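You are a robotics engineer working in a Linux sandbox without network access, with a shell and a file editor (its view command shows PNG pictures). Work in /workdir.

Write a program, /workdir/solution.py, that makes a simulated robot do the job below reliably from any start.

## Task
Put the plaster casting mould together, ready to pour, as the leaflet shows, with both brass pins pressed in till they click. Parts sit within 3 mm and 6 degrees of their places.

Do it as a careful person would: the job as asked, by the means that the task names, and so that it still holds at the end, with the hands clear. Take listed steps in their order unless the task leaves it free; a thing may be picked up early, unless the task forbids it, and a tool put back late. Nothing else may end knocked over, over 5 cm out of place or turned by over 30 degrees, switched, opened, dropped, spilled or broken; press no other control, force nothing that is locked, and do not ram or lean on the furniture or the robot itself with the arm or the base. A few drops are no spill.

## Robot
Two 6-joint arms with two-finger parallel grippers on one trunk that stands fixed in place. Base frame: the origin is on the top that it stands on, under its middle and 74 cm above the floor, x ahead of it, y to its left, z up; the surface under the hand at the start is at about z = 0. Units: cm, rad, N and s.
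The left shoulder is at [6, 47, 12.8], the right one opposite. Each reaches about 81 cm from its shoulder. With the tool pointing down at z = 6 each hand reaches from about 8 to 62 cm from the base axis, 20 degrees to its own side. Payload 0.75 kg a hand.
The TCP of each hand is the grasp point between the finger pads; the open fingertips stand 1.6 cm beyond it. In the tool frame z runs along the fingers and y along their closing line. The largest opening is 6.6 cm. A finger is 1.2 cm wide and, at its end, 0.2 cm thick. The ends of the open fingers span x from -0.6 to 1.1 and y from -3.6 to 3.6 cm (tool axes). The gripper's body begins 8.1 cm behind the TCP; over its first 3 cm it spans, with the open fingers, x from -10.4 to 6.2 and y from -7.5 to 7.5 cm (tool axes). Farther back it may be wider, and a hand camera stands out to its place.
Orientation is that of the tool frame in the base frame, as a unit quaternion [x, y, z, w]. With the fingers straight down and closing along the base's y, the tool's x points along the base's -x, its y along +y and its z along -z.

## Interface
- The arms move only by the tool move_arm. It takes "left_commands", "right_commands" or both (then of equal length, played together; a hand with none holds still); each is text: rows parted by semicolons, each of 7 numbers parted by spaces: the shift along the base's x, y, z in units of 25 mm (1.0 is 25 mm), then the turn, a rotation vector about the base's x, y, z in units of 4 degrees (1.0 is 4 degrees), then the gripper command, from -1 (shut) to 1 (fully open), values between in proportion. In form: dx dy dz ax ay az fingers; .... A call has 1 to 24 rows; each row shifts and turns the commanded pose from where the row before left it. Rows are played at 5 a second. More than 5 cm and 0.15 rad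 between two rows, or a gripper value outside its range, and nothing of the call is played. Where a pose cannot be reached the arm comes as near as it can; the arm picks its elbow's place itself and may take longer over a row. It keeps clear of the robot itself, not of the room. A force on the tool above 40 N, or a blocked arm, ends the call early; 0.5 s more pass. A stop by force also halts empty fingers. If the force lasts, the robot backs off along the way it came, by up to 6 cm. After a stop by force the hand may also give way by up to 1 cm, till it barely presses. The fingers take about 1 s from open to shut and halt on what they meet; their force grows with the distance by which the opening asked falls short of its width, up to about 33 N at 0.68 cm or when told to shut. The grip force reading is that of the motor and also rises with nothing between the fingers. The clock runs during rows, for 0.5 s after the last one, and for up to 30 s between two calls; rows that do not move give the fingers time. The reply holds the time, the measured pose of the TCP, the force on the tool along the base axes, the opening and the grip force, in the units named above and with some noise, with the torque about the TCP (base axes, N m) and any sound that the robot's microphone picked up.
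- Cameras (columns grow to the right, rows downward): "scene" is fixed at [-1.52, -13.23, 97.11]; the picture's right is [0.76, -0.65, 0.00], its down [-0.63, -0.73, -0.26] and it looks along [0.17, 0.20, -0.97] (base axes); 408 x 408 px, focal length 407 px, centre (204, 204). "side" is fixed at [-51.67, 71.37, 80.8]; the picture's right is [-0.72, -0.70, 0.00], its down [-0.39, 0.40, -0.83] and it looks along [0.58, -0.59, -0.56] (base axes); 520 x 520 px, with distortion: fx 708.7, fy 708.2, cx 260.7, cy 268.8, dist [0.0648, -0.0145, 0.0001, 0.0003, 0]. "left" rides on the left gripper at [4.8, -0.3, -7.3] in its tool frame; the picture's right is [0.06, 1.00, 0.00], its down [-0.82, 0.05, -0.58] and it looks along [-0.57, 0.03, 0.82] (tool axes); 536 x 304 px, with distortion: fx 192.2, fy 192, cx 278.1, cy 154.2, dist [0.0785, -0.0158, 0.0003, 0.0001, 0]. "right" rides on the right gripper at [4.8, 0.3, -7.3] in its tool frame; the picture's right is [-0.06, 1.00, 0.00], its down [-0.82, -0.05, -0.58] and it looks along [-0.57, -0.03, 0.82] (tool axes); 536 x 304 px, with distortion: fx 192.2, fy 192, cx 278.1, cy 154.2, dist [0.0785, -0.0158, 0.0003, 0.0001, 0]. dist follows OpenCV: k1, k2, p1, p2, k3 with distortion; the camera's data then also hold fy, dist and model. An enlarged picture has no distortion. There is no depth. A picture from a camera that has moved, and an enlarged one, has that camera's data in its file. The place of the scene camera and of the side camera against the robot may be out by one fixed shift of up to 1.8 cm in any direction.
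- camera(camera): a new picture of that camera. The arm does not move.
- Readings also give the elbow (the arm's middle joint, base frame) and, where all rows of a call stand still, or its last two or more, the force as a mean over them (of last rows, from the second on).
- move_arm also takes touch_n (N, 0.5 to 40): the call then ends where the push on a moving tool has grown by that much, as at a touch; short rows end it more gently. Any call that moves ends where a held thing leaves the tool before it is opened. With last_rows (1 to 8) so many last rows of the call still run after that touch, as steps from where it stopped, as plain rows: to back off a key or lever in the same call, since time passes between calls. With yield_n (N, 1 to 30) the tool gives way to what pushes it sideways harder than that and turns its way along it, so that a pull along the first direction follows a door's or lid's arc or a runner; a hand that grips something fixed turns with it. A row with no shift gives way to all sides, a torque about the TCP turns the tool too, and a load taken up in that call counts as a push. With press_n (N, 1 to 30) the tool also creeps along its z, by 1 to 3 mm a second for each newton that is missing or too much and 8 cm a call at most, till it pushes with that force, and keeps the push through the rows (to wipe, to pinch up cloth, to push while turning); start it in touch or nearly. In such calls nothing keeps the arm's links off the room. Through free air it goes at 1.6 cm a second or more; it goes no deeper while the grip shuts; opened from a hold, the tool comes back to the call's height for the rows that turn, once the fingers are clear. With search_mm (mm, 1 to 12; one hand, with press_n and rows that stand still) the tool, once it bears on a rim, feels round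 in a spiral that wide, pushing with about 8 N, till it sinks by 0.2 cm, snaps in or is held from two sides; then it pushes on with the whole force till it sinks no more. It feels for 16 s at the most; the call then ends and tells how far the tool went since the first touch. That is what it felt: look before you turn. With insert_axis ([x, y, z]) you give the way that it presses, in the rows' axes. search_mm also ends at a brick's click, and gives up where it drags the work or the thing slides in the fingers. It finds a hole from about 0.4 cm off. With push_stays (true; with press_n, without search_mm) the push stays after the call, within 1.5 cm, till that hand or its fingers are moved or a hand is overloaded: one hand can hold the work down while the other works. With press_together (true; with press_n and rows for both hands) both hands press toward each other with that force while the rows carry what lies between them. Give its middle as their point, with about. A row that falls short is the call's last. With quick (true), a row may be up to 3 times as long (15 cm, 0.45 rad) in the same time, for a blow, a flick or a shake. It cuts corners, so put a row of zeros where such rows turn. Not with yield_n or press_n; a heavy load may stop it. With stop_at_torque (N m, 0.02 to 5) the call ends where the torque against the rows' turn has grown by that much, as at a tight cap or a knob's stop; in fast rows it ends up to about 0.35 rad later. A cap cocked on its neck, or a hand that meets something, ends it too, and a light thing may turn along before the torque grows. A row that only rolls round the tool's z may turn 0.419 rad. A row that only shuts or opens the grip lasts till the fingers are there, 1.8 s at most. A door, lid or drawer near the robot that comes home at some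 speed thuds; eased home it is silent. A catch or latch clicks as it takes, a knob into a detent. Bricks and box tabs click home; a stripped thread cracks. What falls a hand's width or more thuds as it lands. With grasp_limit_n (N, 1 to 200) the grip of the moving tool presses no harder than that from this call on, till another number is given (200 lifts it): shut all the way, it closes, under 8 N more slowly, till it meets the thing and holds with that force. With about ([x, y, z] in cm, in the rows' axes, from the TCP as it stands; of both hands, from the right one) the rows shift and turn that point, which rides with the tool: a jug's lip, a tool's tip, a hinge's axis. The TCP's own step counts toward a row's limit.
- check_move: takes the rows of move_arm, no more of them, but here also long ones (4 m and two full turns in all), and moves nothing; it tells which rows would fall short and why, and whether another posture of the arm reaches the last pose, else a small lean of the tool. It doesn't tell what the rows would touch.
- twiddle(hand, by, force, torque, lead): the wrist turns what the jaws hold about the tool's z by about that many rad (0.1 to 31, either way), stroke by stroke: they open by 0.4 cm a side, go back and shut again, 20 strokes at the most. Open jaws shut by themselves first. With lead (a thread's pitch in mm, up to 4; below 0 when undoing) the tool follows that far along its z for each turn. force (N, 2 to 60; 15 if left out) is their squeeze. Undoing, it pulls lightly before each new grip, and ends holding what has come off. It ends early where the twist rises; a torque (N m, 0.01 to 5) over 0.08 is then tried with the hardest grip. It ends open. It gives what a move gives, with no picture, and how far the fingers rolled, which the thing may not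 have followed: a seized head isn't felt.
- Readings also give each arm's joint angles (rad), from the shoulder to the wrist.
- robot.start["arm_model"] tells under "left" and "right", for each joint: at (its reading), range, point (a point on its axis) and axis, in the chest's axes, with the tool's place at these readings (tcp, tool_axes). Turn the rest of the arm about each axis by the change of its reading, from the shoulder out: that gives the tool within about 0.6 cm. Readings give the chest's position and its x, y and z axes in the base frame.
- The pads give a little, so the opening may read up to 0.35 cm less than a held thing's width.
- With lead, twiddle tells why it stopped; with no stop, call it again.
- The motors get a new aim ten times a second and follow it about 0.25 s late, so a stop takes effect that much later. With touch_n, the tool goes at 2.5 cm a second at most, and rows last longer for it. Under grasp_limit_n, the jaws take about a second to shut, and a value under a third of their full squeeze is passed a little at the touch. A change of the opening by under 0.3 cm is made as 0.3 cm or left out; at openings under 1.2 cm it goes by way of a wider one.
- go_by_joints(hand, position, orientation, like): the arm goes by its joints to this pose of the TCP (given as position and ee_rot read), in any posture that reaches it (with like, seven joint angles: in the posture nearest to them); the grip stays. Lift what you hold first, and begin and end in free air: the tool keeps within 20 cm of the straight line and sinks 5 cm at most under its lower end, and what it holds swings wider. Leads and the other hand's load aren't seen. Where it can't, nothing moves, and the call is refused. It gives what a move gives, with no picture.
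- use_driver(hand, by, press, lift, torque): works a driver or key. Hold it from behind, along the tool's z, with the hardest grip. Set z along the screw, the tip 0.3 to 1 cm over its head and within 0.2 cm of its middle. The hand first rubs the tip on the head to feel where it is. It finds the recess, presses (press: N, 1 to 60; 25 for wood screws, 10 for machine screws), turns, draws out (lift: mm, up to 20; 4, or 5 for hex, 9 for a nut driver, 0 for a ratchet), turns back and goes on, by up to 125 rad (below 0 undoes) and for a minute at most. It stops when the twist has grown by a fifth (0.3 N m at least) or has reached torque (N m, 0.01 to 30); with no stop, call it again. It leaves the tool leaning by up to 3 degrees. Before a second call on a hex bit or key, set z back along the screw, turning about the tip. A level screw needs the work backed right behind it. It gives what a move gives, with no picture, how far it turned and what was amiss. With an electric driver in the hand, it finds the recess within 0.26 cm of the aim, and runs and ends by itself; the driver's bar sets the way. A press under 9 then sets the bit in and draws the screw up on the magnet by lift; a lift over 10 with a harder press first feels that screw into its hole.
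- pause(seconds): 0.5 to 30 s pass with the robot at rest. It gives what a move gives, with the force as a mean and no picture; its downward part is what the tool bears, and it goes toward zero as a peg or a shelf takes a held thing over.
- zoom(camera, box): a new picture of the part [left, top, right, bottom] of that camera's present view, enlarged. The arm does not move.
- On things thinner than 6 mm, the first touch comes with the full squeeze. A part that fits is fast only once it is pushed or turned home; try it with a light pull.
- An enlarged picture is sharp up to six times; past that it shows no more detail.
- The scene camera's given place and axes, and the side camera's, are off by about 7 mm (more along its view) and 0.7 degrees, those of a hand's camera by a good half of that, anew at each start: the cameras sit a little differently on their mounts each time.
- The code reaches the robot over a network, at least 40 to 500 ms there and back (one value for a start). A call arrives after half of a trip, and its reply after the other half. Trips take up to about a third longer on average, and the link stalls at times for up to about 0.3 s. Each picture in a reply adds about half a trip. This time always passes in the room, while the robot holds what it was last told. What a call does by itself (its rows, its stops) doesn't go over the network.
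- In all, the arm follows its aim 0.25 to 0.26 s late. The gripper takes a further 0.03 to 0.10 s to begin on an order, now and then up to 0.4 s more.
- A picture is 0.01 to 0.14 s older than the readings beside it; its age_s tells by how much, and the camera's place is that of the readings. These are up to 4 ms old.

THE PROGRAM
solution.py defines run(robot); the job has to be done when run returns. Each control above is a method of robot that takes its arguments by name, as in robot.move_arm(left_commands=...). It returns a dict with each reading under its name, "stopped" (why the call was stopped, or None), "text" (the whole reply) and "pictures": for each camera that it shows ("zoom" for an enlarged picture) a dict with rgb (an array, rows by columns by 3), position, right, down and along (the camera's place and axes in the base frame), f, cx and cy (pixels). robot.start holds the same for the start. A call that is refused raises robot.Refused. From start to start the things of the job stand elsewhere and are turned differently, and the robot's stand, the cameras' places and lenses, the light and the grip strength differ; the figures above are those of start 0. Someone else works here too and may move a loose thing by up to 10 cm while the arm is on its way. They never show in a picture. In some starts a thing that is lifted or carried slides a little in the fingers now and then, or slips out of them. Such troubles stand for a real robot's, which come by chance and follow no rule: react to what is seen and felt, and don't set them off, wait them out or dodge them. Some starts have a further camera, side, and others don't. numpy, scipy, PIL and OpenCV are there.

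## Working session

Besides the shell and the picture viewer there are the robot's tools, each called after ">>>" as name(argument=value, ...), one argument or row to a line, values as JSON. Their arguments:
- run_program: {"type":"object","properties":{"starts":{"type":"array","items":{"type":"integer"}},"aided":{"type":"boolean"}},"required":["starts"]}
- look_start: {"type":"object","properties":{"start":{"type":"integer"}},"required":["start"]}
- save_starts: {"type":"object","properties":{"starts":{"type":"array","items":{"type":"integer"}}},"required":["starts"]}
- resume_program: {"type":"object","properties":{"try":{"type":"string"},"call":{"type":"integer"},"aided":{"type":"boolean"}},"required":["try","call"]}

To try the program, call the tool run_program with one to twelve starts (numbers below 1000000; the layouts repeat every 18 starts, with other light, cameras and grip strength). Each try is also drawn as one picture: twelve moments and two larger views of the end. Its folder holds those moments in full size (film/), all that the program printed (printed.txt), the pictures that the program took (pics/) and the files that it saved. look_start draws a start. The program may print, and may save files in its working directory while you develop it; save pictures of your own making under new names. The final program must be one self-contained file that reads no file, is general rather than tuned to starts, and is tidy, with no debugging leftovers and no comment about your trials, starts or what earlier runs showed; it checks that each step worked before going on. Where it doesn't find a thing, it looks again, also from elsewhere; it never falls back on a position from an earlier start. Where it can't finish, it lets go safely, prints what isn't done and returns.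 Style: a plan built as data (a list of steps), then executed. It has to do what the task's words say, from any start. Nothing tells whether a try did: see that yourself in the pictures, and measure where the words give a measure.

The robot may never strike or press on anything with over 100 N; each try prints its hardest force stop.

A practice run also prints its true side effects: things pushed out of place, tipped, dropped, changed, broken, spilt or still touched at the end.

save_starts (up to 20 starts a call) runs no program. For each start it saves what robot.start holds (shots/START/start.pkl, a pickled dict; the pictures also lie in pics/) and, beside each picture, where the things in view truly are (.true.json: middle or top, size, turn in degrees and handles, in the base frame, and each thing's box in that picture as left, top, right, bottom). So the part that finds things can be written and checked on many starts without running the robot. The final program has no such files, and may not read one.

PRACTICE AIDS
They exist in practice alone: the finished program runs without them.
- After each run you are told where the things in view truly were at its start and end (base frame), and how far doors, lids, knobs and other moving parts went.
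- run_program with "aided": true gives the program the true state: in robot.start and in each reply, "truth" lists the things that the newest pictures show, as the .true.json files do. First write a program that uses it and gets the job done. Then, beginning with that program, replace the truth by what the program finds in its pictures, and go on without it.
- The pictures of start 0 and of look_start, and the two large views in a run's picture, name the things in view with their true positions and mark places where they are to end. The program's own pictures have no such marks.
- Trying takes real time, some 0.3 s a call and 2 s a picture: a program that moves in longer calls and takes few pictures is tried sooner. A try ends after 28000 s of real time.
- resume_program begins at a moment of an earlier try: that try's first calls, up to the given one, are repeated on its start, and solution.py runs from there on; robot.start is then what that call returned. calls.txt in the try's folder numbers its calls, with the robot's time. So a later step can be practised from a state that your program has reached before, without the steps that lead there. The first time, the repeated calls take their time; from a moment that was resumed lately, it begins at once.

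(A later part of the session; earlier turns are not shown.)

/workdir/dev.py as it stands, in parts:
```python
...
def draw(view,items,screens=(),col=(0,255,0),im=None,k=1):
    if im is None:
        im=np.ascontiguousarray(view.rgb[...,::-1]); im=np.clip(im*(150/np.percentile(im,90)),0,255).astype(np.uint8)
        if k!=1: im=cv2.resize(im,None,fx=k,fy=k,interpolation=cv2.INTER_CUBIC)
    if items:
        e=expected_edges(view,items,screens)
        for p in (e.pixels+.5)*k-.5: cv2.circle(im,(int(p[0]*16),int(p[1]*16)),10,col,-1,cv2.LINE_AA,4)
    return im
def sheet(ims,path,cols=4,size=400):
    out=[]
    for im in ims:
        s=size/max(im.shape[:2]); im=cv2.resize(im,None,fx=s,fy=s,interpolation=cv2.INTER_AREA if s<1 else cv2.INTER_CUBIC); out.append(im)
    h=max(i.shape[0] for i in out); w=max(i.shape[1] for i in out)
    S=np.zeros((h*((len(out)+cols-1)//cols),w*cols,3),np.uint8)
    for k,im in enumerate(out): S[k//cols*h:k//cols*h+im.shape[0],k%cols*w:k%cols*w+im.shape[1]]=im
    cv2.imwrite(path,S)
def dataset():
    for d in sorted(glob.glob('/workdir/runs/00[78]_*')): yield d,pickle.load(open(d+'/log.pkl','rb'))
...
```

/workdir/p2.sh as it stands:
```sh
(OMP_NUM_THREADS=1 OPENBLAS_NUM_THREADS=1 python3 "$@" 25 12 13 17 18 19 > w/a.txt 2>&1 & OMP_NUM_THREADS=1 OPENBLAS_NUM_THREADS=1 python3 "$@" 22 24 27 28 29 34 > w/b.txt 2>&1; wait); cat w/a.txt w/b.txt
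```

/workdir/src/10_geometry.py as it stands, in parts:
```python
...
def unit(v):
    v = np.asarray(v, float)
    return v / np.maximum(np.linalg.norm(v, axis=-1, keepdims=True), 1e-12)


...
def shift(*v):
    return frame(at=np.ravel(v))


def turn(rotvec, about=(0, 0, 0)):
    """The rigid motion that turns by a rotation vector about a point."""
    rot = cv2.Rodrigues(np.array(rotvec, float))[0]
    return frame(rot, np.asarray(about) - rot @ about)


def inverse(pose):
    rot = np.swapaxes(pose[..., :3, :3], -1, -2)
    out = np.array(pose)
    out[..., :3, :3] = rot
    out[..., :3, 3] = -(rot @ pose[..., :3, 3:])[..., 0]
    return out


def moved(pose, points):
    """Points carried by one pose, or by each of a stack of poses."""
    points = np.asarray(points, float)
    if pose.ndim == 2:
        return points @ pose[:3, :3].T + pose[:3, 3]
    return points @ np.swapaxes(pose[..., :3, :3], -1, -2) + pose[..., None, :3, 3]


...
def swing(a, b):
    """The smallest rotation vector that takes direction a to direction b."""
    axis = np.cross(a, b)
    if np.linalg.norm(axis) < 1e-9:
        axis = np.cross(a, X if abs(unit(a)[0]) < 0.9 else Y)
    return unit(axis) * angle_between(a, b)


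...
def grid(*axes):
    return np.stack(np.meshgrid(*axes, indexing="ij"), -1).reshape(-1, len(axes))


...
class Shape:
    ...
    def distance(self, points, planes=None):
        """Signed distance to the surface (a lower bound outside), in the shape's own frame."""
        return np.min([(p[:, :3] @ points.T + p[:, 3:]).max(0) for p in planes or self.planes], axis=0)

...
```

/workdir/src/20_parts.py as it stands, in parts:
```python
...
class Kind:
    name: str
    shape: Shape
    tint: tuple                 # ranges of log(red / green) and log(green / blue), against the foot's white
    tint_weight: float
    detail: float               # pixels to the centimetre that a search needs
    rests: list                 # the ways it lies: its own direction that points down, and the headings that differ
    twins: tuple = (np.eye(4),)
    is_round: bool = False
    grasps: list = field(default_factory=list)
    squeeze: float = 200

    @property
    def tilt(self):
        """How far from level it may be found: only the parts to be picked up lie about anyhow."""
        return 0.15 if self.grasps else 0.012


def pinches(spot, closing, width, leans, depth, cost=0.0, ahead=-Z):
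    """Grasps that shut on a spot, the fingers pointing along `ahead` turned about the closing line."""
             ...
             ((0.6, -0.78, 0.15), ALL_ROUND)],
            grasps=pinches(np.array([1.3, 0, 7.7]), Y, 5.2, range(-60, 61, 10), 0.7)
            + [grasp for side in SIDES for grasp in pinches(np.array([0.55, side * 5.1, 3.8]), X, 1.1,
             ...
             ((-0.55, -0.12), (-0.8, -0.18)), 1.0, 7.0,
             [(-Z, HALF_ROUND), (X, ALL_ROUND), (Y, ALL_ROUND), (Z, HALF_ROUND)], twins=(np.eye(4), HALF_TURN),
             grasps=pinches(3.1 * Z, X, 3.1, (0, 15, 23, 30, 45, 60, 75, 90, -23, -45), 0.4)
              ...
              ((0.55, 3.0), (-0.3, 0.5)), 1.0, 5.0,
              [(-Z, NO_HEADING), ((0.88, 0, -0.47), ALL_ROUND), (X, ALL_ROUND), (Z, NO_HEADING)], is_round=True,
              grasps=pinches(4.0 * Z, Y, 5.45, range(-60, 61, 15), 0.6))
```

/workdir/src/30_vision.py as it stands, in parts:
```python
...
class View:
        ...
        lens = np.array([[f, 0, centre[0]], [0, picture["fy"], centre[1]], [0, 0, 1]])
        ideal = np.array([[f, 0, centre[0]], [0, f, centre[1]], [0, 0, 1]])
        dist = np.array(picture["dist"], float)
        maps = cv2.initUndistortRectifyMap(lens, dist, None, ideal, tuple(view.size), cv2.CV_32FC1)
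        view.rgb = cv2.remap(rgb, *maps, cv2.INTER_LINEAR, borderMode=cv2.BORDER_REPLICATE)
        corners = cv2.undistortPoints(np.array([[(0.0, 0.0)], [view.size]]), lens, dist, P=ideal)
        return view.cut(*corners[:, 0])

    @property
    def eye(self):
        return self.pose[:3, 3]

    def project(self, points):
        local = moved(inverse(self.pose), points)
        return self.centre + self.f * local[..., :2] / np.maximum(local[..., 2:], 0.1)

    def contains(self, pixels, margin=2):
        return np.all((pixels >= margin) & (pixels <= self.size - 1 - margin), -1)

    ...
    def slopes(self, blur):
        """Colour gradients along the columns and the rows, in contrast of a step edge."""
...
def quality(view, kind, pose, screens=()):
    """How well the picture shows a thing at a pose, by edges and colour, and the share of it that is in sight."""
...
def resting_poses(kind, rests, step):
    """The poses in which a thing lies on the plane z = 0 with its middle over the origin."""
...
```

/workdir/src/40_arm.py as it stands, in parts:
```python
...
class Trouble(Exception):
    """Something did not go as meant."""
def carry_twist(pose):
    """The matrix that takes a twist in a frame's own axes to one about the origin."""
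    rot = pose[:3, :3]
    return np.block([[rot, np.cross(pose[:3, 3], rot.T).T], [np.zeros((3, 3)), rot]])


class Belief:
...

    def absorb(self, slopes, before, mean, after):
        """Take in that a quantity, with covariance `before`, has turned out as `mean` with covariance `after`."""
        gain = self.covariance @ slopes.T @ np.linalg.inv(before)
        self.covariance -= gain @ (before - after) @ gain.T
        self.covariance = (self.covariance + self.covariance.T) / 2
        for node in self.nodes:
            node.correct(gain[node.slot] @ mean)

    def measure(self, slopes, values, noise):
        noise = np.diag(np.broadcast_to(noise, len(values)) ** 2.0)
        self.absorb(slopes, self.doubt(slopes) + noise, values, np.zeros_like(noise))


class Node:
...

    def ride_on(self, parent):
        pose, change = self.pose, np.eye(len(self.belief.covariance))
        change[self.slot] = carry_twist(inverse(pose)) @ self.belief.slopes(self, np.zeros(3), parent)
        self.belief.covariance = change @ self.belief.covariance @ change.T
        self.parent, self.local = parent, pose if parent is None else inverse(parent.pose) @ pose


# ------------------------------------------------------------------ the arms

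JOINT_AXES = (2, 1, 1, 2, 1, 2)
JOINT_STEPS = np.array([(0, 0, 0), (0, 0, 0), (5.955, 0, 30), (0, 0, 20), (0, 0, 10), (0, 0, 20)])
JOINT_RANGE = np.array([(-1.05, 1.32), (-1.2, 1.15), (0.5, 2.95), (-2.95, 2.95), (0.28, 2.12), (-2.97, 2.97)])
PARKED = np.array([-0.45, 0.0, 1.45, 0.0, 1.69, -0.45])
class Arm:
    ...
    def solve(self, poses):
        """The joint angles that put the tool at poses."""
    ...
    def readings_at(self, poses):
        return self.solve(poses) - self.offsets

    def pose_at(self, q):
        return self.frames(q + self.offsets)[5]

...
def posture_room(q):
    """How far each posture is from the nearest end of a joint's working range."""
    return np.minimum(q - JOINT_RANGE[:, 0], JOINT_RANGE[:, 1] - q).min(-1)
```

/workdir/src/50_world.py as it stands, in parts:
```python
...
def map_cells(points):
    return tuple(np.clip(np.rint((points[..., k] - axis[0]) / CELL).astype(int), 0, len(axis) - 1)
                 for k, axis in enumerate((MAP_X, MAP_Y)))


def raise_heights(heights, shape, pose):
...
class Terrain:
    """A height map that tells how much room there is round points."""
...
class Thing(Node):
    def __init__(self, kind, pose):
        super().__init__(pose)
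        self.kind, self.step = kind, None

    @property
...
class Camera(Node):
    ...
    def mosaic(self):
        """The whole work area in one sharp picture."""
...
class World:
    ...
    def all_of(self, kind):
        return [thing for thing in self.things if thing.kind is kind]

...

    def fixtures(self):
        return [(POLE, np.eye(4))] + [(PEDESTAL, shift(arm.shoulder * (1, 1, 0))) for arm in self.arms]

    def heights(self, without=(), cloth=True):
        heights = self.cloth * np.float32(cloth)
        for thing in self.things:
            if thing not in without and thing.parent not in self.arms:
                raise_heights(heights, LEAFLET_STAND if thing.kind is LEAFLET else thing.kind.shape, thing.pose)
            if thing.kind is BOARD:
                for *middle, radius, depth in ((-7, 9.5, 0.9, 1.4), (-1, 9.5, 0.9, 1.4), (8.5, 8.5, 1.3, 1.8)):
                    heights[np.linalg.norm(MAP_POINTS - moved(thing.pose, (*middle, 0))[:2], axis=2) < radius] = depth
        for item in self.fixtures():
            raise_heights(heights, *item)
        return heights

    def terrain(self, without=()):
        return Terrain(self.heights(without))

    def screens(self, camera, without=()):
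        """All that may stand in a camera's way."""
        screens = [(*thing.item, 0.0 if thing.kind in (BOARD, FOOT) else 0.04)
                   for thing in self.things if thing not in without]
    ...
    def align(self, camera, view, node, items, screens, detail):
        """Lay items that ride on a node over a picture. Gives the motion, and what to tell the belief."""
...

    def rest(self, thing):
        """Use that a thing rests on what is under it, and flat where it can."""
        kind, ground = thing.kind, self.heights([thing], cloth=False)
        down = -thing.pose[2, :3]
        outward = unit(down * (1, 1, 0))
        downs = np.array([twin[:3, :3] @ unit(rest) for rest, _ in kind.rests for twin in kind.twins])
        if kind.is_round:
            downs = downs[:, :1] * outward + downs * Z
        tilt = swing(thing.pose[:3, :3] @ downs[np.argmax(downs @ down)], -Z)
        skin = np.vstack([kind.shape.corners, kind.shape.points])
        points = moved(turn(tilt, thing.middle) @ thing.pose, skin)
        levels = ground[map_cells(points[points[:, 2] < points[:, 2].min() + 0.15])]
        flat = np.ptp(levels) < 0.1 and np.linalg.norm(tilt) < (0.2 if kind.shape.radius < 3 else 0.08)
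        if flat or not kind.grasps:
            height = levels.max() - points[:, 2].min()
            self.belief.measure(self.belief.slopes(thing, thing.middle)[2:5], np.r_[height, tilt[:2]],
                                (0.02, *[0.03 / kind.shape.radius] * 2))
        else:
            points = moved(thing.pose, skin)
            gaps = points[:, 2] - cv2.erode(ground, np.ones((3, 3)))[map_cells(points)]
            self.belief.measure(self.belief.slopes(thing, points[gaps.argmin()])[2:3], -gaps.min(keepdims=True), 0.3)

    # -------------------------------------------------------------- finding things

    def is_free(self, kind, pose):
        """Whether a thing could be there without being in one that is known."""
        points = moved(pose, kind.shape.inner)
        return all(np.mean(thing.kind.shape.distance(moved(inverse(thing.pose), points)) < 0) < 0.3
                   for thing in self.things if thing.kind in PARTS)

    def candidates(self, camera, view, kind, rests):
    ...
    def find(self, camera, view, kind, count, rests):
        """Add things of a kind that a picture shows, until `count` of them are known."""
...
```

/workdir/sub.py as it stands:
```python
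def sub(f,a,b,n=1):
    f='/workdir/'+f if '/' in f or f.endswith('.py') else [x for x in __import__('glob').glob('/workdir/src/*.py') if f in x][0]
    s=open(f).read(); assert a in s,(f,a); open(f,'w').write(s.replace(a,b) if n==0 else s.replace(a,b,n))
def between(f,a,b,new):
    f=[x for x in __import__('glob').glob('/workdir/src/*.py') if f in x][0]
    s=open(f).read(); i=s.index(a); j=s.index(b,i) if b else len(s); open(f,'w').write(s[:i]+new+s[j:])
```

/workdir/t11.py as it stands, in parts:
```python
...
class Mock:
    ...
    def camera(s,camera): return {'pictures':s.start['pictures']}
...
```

```bash
cd /workdir; cat > src/60_planner.py <<'E'


# ------------------------------------------------------------------ choosing how to move

STAND_OFF, LIFT, RELAY_COST = 5.0, 4.0, 5.0
DOWN = turn(Y * np.pi)
ARM_BALLS = {1: np.array([(0, 0, 18, 3.6), (0, 0, 24, 3.6), (0, 0, 30, 3.6), (6, 0, 30, 3.8)]),
             2: np.array([(0, 0, z, 3.4) for z in (6, 12, 18, 24, 30)]), 5: PALM_BALLS}


@dataclass
class Goal:
    """Where a part is to end, how far above that it meets what takes it, and from what heights it may be let go."""
    pose: np.ndarray
    entry: float = 0.0
    drops: tuple = (0.0,)

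    @property
    def rise(self):
        return self.entry + 2.0


def raised(pose, height):
    return shift(0, 0, height) @ pose


def backed(pose, distance):
    return pose @ shift(0, 0, -distance)


def variants(kind):
    """The motions that leave a part looking the same."""
    spins = np.arange(0, 360, 15) * DEG if kind.is_round else [0]
    return np.array([twin @ turn(Z * spin) for twin in kind.twins for spin in spins])


def crowding(room, wanted):
    return np.where(room > -0.15, np.maximum(1 - room / wanted, 0) ** 2, np.inf)


class Space:
    """The room that an arm has among the things as they lie. A cost is infinite where a move cannot be made."""

    def __init__(self, arm, terrain):
        self.arm, self.terrain = arm, terrain

    def rooms(self, q, openings):
        """The least room round the fingers, and round the rest of the arm, in each posture."""
        frames = self.arm.frames(q + self.arm.offsets)
        finger = FINGER_POINTS + np.multiply.outer(openings / 2, Y)[..., None, :]
        fingers = moved(frames[5], np.concatenate([finger, finger * (1, -1, 1)], -2))
        body = [(self.terrain.room(moved(frames[k], balls[:, :3])) - balls[:, 3]).min(-1)
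                for k, balls in ARM_BALLS.items()]
        return self.terrain.room(fingers + 0.2 * Z).min(-1), np.min(body, axis=0)

    def rate(self, stages):
        """The cost of passing through stages, each a stack of tool poses with the openings of the fingers."""
        cost, before = np.where(stages[0][0][..., 2, 2] < 0.2, 0.0, np.inf), None
        postures = np.zeros((len(stages), *cost.shape, 6))
        for q, (poses, _) in zip(postures, stages):
            live = np.isfinite(cost)
            q[live] = self.arm.readings_at(poses[live])
            sound = (posture_room(q) > 0) & (np.abs(q - postures[0]).max(-1) < 1)
            cost[~sound] = np.inf
        for q, (_, openings) in zip(postures, stages):
            live = np.isfinite(cost)
            fingers, body = self.rooms(q[live], np.broadcast_to(openings, cost.shape)[live])
            cost[live] = np.maximum(cost[live], 5 * crowding(fingers, 0.55) + 6 * crowding(body, 1.8))
        return cost + np.max(strain(postures), axis=0)

    def rate_handling(self, tools, widths, openings, rise):
        """The cost of coming along the fingers to tool poses, shutting and rising; or of the reverse."""
        return self.rate([(backed(tools, back), openings) for back in (0, 1.5, 3, STAND_OFF)]
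                         + [(raised(tools, up), widths) for up in (rise / 2, rise)])

    def rate_grasps(self, kind, grasps, poses, rise=LIFT):
        """The cost of handling a part at poses, for each of its variants and each grasp."""
        tools = (poses[..., None, :, :] @ variants(kind))[..., None, :, :] @ np.array([g.pose for g in grasps])
        widths, openings = np.array([(g.width, g.opening) for g in grasps]).T
        return self.rate_handling(tools, widths, openings, rise) + 0.4 * np.maximum(-tools[..., 2, 0], 0)

    def rate_goal(self, kind, grasps, goal):
        """The same at a goal, for each height from which the part is let go."""
        return np.array([self.rate_grasps(kind, grasps, raised(goal.pose, drop), goal.rise - drop) + 0.8 * drop
                         for drop in goal.drops])

    def viewpoints(self, point, distance):
        """Tool poses from which the hand's camera has a point before it, with their costs."""
        ahead = moved(self.arm.camera.local, distance * unit((0, -0.3, 1)))
        poses = np.array([shift(point) @ turn(Z * heading) @ turn(Y * lean) @ DOWN @ shift(-ahead)
                          for heading, lean in grid(np.arange(0, 360, 20), np.arange(-20, 61, 20)) * DEG])
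        return poses, self.rate([(poses, WIDEST), (raised(poses, -2.5), WIDEST)])

    def least_room(self, q):
        arm = self.arm
        fingers, body = self.rooms(q, np.array(arm.width))
        if arm.held is None:
            return np.minimum(fingers, body)
        skin = arm.held.kind.shape.points
        load = moved(arm.pose_at(q), moved(arm.held.local, skin[::1 + len(skin) // 80]))
        return np.min([fingers, body, self.terrain.room(load).min(-1)], axis=0)

    def route(self, goal):
        """Joint readings to pass through on a clear way to a posture."""
        arm, dice = self.arm, np.random.default_rng(0)
        ends = []
        for q in (arm.q, goal):
            higher = arm.readings_at(np.array([raised(arm.pose_at(q), up) for up in (0, 3, 7, 13)]))
            ends.append([q, *higher[1:][((posture_room(higher) > 0) & (np.abs(higher - q).max(1) < 1))[1:]]])
        bends = np.vstack([np.zeros(6), dice.normal((0, -0.2, -0.1, 0, 0, 0), (0.3, 0.25, 0.25, 0.1, 0.3, 0.1), (30, 6))])
        paths = np.array([[arm.q, a, np.clip((a + b) / 2 + bend, *JOINT_RANGE.T), b, goal]
                          for a in ends[0] for b in ends[1] for bend in bends])
        lengths = np.linalg.norm(np.diff(paths, axis=1) * (1, 1, 1, 0.4, 0.5, 0.2), axis=2).sum(1)
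        best = (-1.0, None)
        for path in paths[np.argsort(lengths)]:
            q = np.vstack([np.linspace(a, b, 2 + int(25 * np.abs(b - a).max())) for a, b in zip(path[:-1], path[1:])])
            room, tips = self.least_room(q), arm.pose_at(q)[:, :3, 3]
            wanted = np.min([0.7 * room[k] - 0.1 + 0.15 * np.linalg.norm(tips - tips[k], axis=1) for k in (0, -1)], 0)
            best = max(best, ((room - np.minimum(wanted, 2.2)).min(), path), key=lambda entry: entry[0])
            if best[0] >= 0:
                break
        if best[1] is None:
            raise Trouble(f"the {arm.name} arm has no clear way")
        return best[1][1:]


def strain(q):
    """The cost of postures near the ends of the joints' ranges, stretched far, or with a straight wrist."""
    return (crowding(posture_room(q), 0.06) + 1.5 * np.maximum(1 - (q[..., 2] - 0.5) / 0.5, 0) ** 2
            + 1.5 * np.maximum(1 - (q[..., 4] - 0.28) / 0.4, 0) ** 2)


def best_index(costs):
    return np.unravel_index(np.argmin(costs), costs.shape)


@dataclass
class Transfer:
    """One carry of a part: by which arm and grasp, on which variant of it, and to where."""
    cost: float
    arm: Arm
    variant: np.ndarray
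    grasp: Grasp
    goal: Goal


def resting_places(world, thing):
    """Poses on free parts of the board, spread over it, where a part can be set down between two carries."""
    kind, board = thing.kind, world.all_of(BOARD)[0]
    spots = moved(board.pose, grid(np.arange(-30, 31, 2.0), np.arange(-9, 10, 2.0), [BOARD_TOP]))
    spots = spots[BOARD.shape.distance(moved(inverse(board.pose), spots) + 0.5 * Z) > 0.4]
    taken = (world.heights([thing]) > BOARD_TOP + 0.4).astype(np.uint8)
    room = CELL * cv2.distanceTransform(1 - taken, cv2.DIST_L2, 3)[map_cells(spots)]
    room -= np.linalg.norm(np.ptp(kind.shape.corners, axis=0)[:2]) / 2
    chosen = []
    while len(chosen) < 12 and room.max() > 1.5:
        chosen.append(spots[room.argmax()])
        room[np.linalg.norm(spots - chosen[-1], axis=1) < 5] = 0
    return np.array([shift(spot) @ pose for spot in chosen
                     for pose in resting_poses(kind, kind.rests[:kind.steady], 30 * DEG)]).reshape(-1, 4, 4)


def plan_transfer(world, thing, goal, by_relay):
    """The best next carry of a part toward its goal: straight there, or by way of the board."""
    kind, terrain = thing.kind, world.terrain([thing])
    spaces, flaws = [Space(arm, terrain) for arm in world.arms], np.array([g.cost for g in kind.grasps])
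    take = np.array([space.rate_grasps(kind, kind.grasps, thing.pose) for space in spaces]) + flaws
    give = np.array([space.rate_goal(kind, kind.grasps, goal).min(axis=(0, 1)) for space in spaces])
    onward, stops = give, resting_places(world, thing) if by_relay else []
    if len(stops):
        there = np.array([space.rate_grasps(kind, kind.grasps, stops).min(1) for space in spaces])
        for _ in range(2):
            via = there + RELAY_COST + (there + flaws + onward[:, None]).min(axis=(0, 2))[:, None]
            onward = np.minimum(give, via.min(1))
    total = take + onward[:, None]
    hand, variant, grasp = best_index(total)
    if onward[hand, grasp] < give[hand, grasp]:
        goal = Goal(stops[via[hand, :, grasp].argmin()])
    return Transfer(total.min(), world.arms[hand], variants(kind)[variant], kind.grasps[grasp], goal)
E
python3 - <<'E'
from sub import *
sub('20_','''    squeeze: float = 200
''','''    steady: int = 1             # how many of the ways it lies are fit for setting it down
''')
sub('20_','''    @property
    def opening(self):
        return min(self.width + 1.2, WIDEST)''','''    @property
    def opening(self):
        return min(self.width + (1.2 if self.width > 4 else 0.9), WIDEST)''')
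sub('20_','''(Z, HALF_ROUND)], twins=(np.eye(4), HALF_TURN),''','''(Z, HALF_ROUND)], twins=(np.eye(4), HALF_TURN), steady=3,''')
sub('20_','''(Z, NO_HEADING)], is_round=True,
              grasps=pinches(4.0 * Z, Y, 5.45, range(-60, 61, 15), 0.6))''','''(Z, NO_HEADING)], is_round=True, steady=2,
              grasps=pinches(4.0 * Z, Y, 5.45, (0, 15, 30, 45, 60), 0.6)
              + pinches(4.0 * Z, Y, 5.45, (75, 90, 120, 135), 0.5, 2.0))''')
sub('20_','pinches(np.array([1.3, 0, 7.7]), Y, 5.2','pinches(np.array([1.6, 0, 7.8]), Y, 5.2')
sub('60_','cost, before = np.where(stages[0][0][..., 2, 2] < 0.2, 0.0, np.inf), None','cost = np.where(stages[0][0][..., 2, 2] < 0.2, 0.0, np.inf)')
E
cat t5.py | head -20; grep -n "def " exlib.py; cat runs/012_start2/calls.txt | head -8; python3 - <<'E'
import pickle
L=pickle.load(open('/workdir/runs/012_start2/log.pkl','rb'))
seen=set()
for t,c,r in L:
    if isinstance(r,dict) and r.get('stopped'): print(t,r['stopped'],'\n',r['text'][:1500])
print(L[5][2]['text'],L[5][2].keys())
E
```

```text
from dev import *
def mosaic(L,res=10):
    sc=[View.of(r['pictures']['scene']) for t,c,r in L if t=='scene'][0]
    tiles=[View.of(r['pictures']['zoom']) for t,c,r in L if t=='tile']
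    k=tiles[0].f/sc.f; m=sc.cut((0,0),sc.size,k)
    for t in tiles:
        s=m.f/t.f; A=np.array([[s,0,m.centre[0]-s*t.centre[0]],[0,s,m.centre[1]-s*t.centre[1]]])
        cv2.warpAffine(t.rgb,A,tuple(m.size),m.rgb,cv2.INTER_LINEAR,cv2.BORDER_TRANSPARENT)
    return m
def top(v,z=0,res=6,x=(-20,85),y=(-65,60)):
    g=grid(np.arange(x[1],x[0],-1/res),np.arange(y[1],y[0],-1/res),[z]); H=len(np.arange(x[1],x[0],-1/res))
    return sample(v.rgb[...,::-1].copy(),v.project(g).reshape(H,-1,2))
if __name__=='__main__':
    ims=[]
    for d,L in dataset():
        ims.append(top(mosaic(L))); print(d,end=' ')
        if d.endswith('start22'):
            import json
            for t in json.load(open('shots/4/pics/000_scene.true.json')): print(t)
    sheet(ims,'w/m0.png',4,490)
2:    def __init__(s,robot):
4:    def rec(s,tag,r):
6:    def rows(s,h,Ms,tag='',**kw):
13:    def goto(s,h,M,tag='',step=2.5,still=2,**kw):
19:    def shot(s,cam,tag='',box=None):
24:    def save(s):
26:def tool(p,yaw=0,pitch=0,roll=0):
28:def proj(p,X):
1 0.9 s go_by_joints
2 6.3 s move_arm
3 11.7 s move_arm
4 13.1 s move_arm
5 14.3 s move_arm
6 16.4 s move_arm
7 18.2 s move_arm
8 19.4 s move_arm
press stopped in row 3 (right hand): the force on the tool passed its limit at 40 N (the readings are from after the stop); the commanded pose is now the measured one 
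 time: 148.1
left_position: [31.19, 16.78, 27.62]
left_ee_rot: [0.002, 1.0, 0.006, -0.008]
left_ft_force: [0.2, -0.4, 0.5]
left_mean force: [0.28, 0.26, -0.18]
left_torque: [-0.02, -0.01, -0.03]
left_gripper_width: 6.59
left_grip_force: 0.0
left_joint angles: [0.874, 0.15, 0.0, 1.218, 0.005, 1.794, 0.871]
left_elbow: [12.72, 39.08, 41.6]
right_position: [37.87, -41.93, 1.44]
right_ee_rot: [-0.672, 0.673, 0.23, 0.206]
right_ft_force: [-1.4, 0.4, 0.9]
right_mean force: [-24.16, -5.34, 30.52]
right_torque: [-0.01, -0.07, -0.05]
right_gripper_width: 0.0
right_grip_force: 0.0
right_joint angles: [-0.201, 0.262, 0.0, 2.164, 0.723, 1.031, -2.253]
right_elbow: [19.21, -49.71, 40.19]
right joints allow a turn about the tool's z of: [5.236, -0.698]
chest position: [0.01, -0.01, 12.8]
chest axes: [[1.0, 0.0001, 0.0], [-0.0001, 1.0, 0.0], [0.0, 0.0, 1.0]]
stops so far: 1, the hardest at 40 N
stopped in row 3 (right hand): the force on the tool passed its limit at 40 N (the readings are from after the stop); the commanded pose is now the measured one
time: 16.4
left_position: [31.14, 16.77, 27.65]
left_ee_rot: [0.002, 1.0, 0.007, -0.008]
left_ft_force: [-0.2, -0.2, -0.1]
left_mean force: [0.11, -0.27, 0.34]
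left_torque: [0.07, 0.02, 0.03]
left_gripper_width: 6.59
left_grip_force: 0.1
left_joint angles: [0.876, 0.15, 0.0, 1.218, 0.003, 1.794, 0.873]
left_elbow: [12.6, 38.99, 41.59]
right_position: [38.57, -57.53, 22.49]
right_ee_rot: [-0.025, 0.995, 0.06, -0.076]
right_ft_force: [0.2, -1.4, 0.9]
right_mean force: [-0.17, -0.52, 1.21]
right_torque: [-0.08, -0.07, 0.03]
right_gripper_width: 6.59
right_grip_force: 0.1
right_joint angles: [-0.346, 0.065, 0.0, 1.515, 0.058, 1.749, -0.391]
right_elbow: [13.41, -49.7, 42.39]
right joints allow a turn about the tool's z of: [3.316, -2.618]
chest position: [0.01, -0.01, 12.8]
chest axes: [[1.0, 0.0, 0.0], [0.0, 1.0, 0.0], [0.0, 0.0, 1.0]] dict_keys(['stopped', 'text', 'time', 'left_position', 'left_ee_rot', 'left_ft_force', 'left_mean force', 'left_torque', 'left_gripper_width', 'left_grip_force', 'left_joint angles', 'left_elbow', 'right_position', 'right_ee_rot', 'right_ft_force', 'right_mean force', 'right_torque', 'right_gripper_width', 'right_grip_force', 'right_joint angles', 'right_elbow', "right joints allow a turn about the tool's z of", 'chest position', 'chest axes', 'truth', 'pictures'])
```

```bash
cd /workdir; cat > t12.py <<'E'
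from t11 import *
import dev
n=int(sys.argv[1]); L=[L for d,L in dataset() if d.endswith('start%d'%n)][0]
import t11; t11.LOG=[]
w=World(Mock(n,L)); cam=w.fixed[0]; m=cam.mosaic()
_o=World.observe
def ob(s,c,v,t):
    sc=s.screens(c,[t]); mo,news=s.align(c,v,t,[t.item],sc,t.kind.detail)
    if mo is not None: print(c.name,t.kind.name,quality(v,t.kind,mo@t.pose,sc),news[2],news[2]@np.linalg.solve(news[1],news[2]))
    return _o(s,c,v,t)
World.observe=ob
for kind in (BOARD,FOOT): w.find(cam,m,kind,1,kind.rests)
print(t11.LOG,[t.middle for t in w.things])
sheet([draw(m,[t.item for t in w.things])],'w/m0.png',1,1000)
E
python3 t12.py 18 noside
```

```text
scene board (np.float64(0.6117380131939324), 1.0) [-0.03  0.02  0.01 -0.01 -0.03 -0.  ] 6.452332517243116
scene foot (np.float64(0.8601995068185411), 1.0) [-0.09  0.06  0.72  0.    0.07 -0.  ] 44.6328860963245
['bo60', 'bo28', 'bo35', 'fo86'] [array([16.  , -3.34, 10.89]), array([12.37, -3.59, 11.6 ])]
```

View /workdir/w/m0.png

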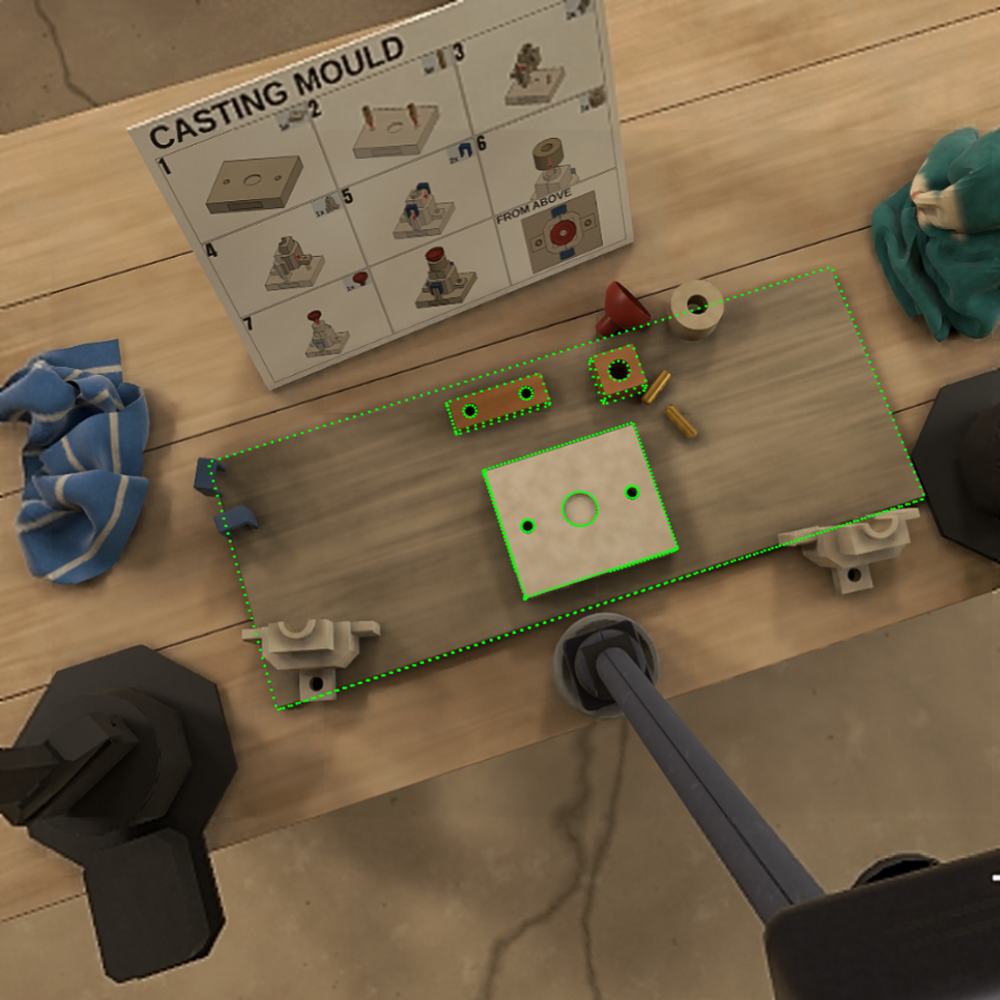

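```bash
cd /workdir; python3 - <<'E'
from sub import *
between('40_','    def ride_on(self, parent):','# ------------------------------------------------------------------ the arms','''    def ride_on(self, parent):
        pose = self.pose
        self.belief.restate(self, carry_twist(inverse(pose)) @ self.belief.slopes(self, np.zeros(3), parent))
        self.parent, self.local = parent, pose if parent is None else inverse(parent.pose) @ pose

    def displace(self, motion):
        """Move the frame by a known motion in its own axes."""
        self.belief.restate(self, carry_twist(inverse(motion)) @ np.eye(len(self.belief.covariance))[self.slot])
        self.local = self.local @ motion


''')
sub('40_','''    def absorb(self, slopes, before''','''    def restate(self, node, slopes):
        """Let a node's errors be from now on these sums of the present ones."""
        change = np.eye(len(self.covariance))
        change[node.slot] = slopes
        self.covariance = change @ self.covariance @ change.T

    def absorb(self, slopes, before''')
sub('50_','''    def heights(self, without=(), cloth=True):
        heights = self.cloth * np.float32(cloth)
''','''    def heights(self, without=()):
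        heights = np.zeros_like(self.cloth)
''')
sub('50_','''        for item in self.fixtures():
            raise_heights(heights, *item)
        return heights

    def terrain(self, without=()):
        return Terrain(self.heights(without))
''','''        return heights

    def obstacles(self, without=()):
        heights = np.maximum(self.heights(without), self.cloth)
        for item in self.fixtures():
            raise_heights(heights, *item)
        return heights
''')
between('50_','    def rest(self, thing):','    # -------------------------------------------------------------- finding','''    def rest(self, thing):
        """Use that a thing rests on what is under it, and flat where it can."""
        kind = thing.kind
        ground = self.heights([other for other in self.things if other.kind not in (BOARD, FOOT)] + [thing])
        down = -thing.pose[2, :3]
        if kind.is_round and abs(down[2]) < 0.99:
            thing.displace(turn(Z * np.arctan2(down[1], down[0])))
            down = -thing.pose[2, :3]
        downs = np.array([twin[:3, :3] @ unit(rest) for rest, _ in kind.rests for twin in kind.twins])
        tilt = swing(thing.pose[:3, :3] @ downs[np.argmax(downs @ down)], -Z)
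        skin = np.vstack([kind.shape.corners, kind.shape.points])
        points = moved(turn(tilt, thing.middle) @ thing.pose, skin)
        levels = ground[map_cells(points[points[:, 2] < points[:, 2].min() + 0.15])]
        flat = np.ptp(levels) < 0.1 and np.linalg.norm(tilt) < (0.2 if kind.shape.radius < 3 else 0.08)
        if flat or not kind.grasps:
            height = np.median(levels) * (kind is FOOT or flat) - points[:, 2].min()
            self.belief.measure(self.belief.slopes(thing, thing.middle)[2:5], np.r_[height, tilt[:2]],
                                (0.03, *[0.04 / kind.shape.radius] * 2))
        else:
            points = moved(thing.pose, skin)
            gaps = points[:, 2] - cv2.erode(ground, np.ones((3, 3)))[map_cells(points)]
            self.belief.measure(self.belief.slopes(thing, points[gaps.argmin()])[2:3], -gaps.min(keepdims=True), 0.4)

''')
sub('50_','''        self.kind, self.step = kind, None
''','''        self.kind, self.goal = kind, None
''')
between('60_','@dataclass\nclass Goal','def raised','''@dataclass
class Goal:
    """A part's place on a base, how far above that it meets what takes it, and the heights it may be let go from.

    The place follows the parts that are to bear it, where these sit a little off their own.
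    """
    base: Thing
    place: np.ndarray
    entry: float = 0.0
    drops: tuple = (0.0,)
    bearers: tuple = ()

    @property
    def pose(self):
        spot = self.place[:3, 3]
        slips = [moved(thing.local @ inverse(thing.goal.place), spot) - spot for thing in self.bearers]
        return self.base.pose @ shift(np.mean(slips or [0 * spot], axis=0) * (1, 1, 0)) @ self.place

    @property
    def rise(self):
        return self.entry + 2.0


''')
sub('60_','taken = (world.heights([thing])','taken = (world.obstacles([thing])')
sub('60_','kind, terrain = thing.kind, world.terrain([thing])','kind, terrain = thing.kind, Terrain(world.obstacles([thing]))')
sub('60_','''        goal = Goal(stops[via[hand, :, grasp].argmin()])''','''        goal = Goal(world.board, inverse(world.board.pose) @ stops[via[hand, :, grasp].argmin()])''')
sub('60_','kind, board = thing.kind, world.all_of(BOARD)[0]','kind, board = thing.kind, world.board')
sub('50_','''    def fixtures(self):''','''    @property
    def board(self):
        return self.all_of(BOARD)[0]

    def fixtures(self):''')
E
sh p2.sh t11.py noside
```

```text
25 1 23s bo54 bo39 bo33 fo87 le86 fu93 ha72 ha38 ha35 ha27 co73 cl88 cl81 pi90 pi44 pi50 pi45 ['foot:2.1cm tilt 0/0', 'board:2.2cm tilt 0/0', 'leaflet:2.2cm tilt 0/0', 'half:44.4cm tilt 1/11', 'half:2.1cm tilt 1/0', 'collar:2.2cm tilt 1/0', 'funnel:2.5cm tilt 4/0', 'clamp:2.1cm tilt 2/0', 'clamp:2.2cm tilt 89/90', 'pin:2.2cm tilt 90/90', 'pin:3.7cm tilt 90/0']
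12 1 25s bo72 bo32 bo39 fo92 le78 fu87 ha25 ha25 ha58 ha28 co72 co13 co19 cl86 cl88 pi73 pi60 pi68 pi53 ['foot:1.8cm tilt 0/0', 'board:1.8cm tilt 0/0', 'leaflet:1.8cm tilt 0/0', 'half:1.8cm tilt 0/0', 'half:43.2cm tilt 0/0', 'collar:1.9cm tilt 1/0', 'funnel:2.7cm tilt 5/0', 'clamp:2.1cm tilt 5/0', 'clamp:1.9cm tilt 89/90', 'pin:1.9cm tilt 90/90', 'pin:1.8cm tilt 90/90']
13 1 22s bo66 bo27 bo40 fo88 le64 le36 le33 fu74 ha63 ha61 ha29 ha39 co73 cl91 cl90 pi90 pi76 ['foot:1.5cm tilt 0/0', 'board:1.7cm tilt 0/0', 'leaflet:1.9cm tilt 0/0', 'half:1.8cm tilt 0/0', 'funnel:1.8cm tilt 80/81', 'clamp:2.2cm tilt 3/0', 'clamp:1.7cm tilt 4/90', 'pin:1.7cm tilt 90/90']
17 1 20s bo68 bo40 bo39 fo84 le48 le57 le35 fu66 fu66 fu47 ha42 ha42 ha39 ha37 co66 co12 co18 cl85 cl87 pi85 pi68 pi49 pi43 ['leaflet:14.7cm tilt 1/0', 'half:MISSING', 'half:MISSING', 'pin:1.0cm tilt 66/127']
18 1 24s bo60 bo28 bo35 fo87 le86 fu76 ha66 ha35 ha71 ha25 co69 co16 co19 cl80 cl87 pi90 pi84 ['foot:3.4cm tilt 0/0', 'board:3.3cm tilt 0/0', 'leaflet:3.2cm tilt 0/0', 'half:3.3cm tilt 9/10', 'half:3.6cm tilt 1/0', 'collar:3.3cm tilt 2/0', 'funnel:3.5cm tilt 64/63', 'clamp:2.5cm tilt 2/0', 'clamp:3.5cm tilt 2/0', 'pin:3.3cm tilt 90/90']
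19 1 24s bo58 bo40 bo37 fo89 le46 le79 fu86 ha23 ha33 ha27 ha45 co79 cl81 cl68 cl50 cl41 pi75 pi87 ['half:MISSING', 'half:MISSING', 'funnel:1.6cm tilt 6/0']
22 1 22s bo55 bo34 bo41 fo94 le77 fu84 ha27 ha67 ha66 ha42 co67 co21 co17 cl88 cl86 pi81 pi83 ['funnel:1.1cm tilt 8/0']
24 1 29s bo48 bo47 bo41 fo91 le73 fu89 ha25 ha58 ha26 ha38 co70 co25 co16 cl86 cl75 pi64 pi56 pi43 pi45 ['foot:1.9cm tilt 0/0', 'board:MISSING', 'leaflet:1.9cm tilt 0/0', 'half:1.8cm tilt 0/0', 'half:40.5cm tilt 0/0', 'collar:1.9cm tilt 0/0', 'funnel:1.9cm tilt 2/0', 'clamp:2.0cm tilt 1/0', 'clamp:1.9cm tilt 89/90', 'pin:31.0cm tilt 90/90', 'pin:1.6cm tilt 72/90']
27 1 35s bo55 bo46 bo45 fo90 le72 le36 le45 fu89 ha57 ha57 ha36 ha28 co58 co20 co6 cl85 cl83 pi69 pi75 pi61 pi46 ['foot:1.8cm tilt 0/0', 'board:2.1cm tilt 0/0', 'leaflet:2.3cm tilt 0/0', 'half:1.8cm tilt 1/0', 'half:1.7cm tilt 0/0', 'collar:1.8cm tilt 18/19', 'funnel:1.8cm tilt 2/0', 'clamp:2.1cm tilt 3/0', 'clamp:1.7cm tilt 3/0', 'pin:1.8cm tilt 89/90', 'pin:1.7cm tilt 87/90']
28 1 23s bo64 bo31 bo31 fo90 le70 le39 le42 fu89 ha63 ha30 ha29 ha33 co61 co20 co20 cl91 cl81 pi86 pi62 pi46 pi54 ['half:38.7cm tilt 0/12', 'clamp:1.4cm tilt 92/108', 'pin:2.1cm tilt 1/90']
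29 1 22s bo68 bo43 bo32 fo80 le84 fu81 ha60 ha30 ha27 ha29 co22 co77 cl94 cl88 pi86 pi86 ['foot:1.7cm tilt 1/0', 'board:1.6cm tilt 0/0', 'leaflet:1.7cm tilt 0/0', 'half:51.5cm tilt 0/0', 'half:1.6cm tilt 0/0', 'collar:1.7cm tilt 19/19', 'funnel:1.8cm tilt 65/63', 'clamp:1.7cm tilt 7/0', 'clamp:1.6cm tilt 91/90', 'pin:1.7cm tilt 89/90', 'pin:1.7cm tilt 89/90']
34 1 22s bo65 bo29 bo46 fo84 le73 fu85 ha65 ha62 ha38 ha27 co75 cl84 cl85 pi87 pi67 pi52 pi51 ['funnel:1.1cm tilt 6/0']
```

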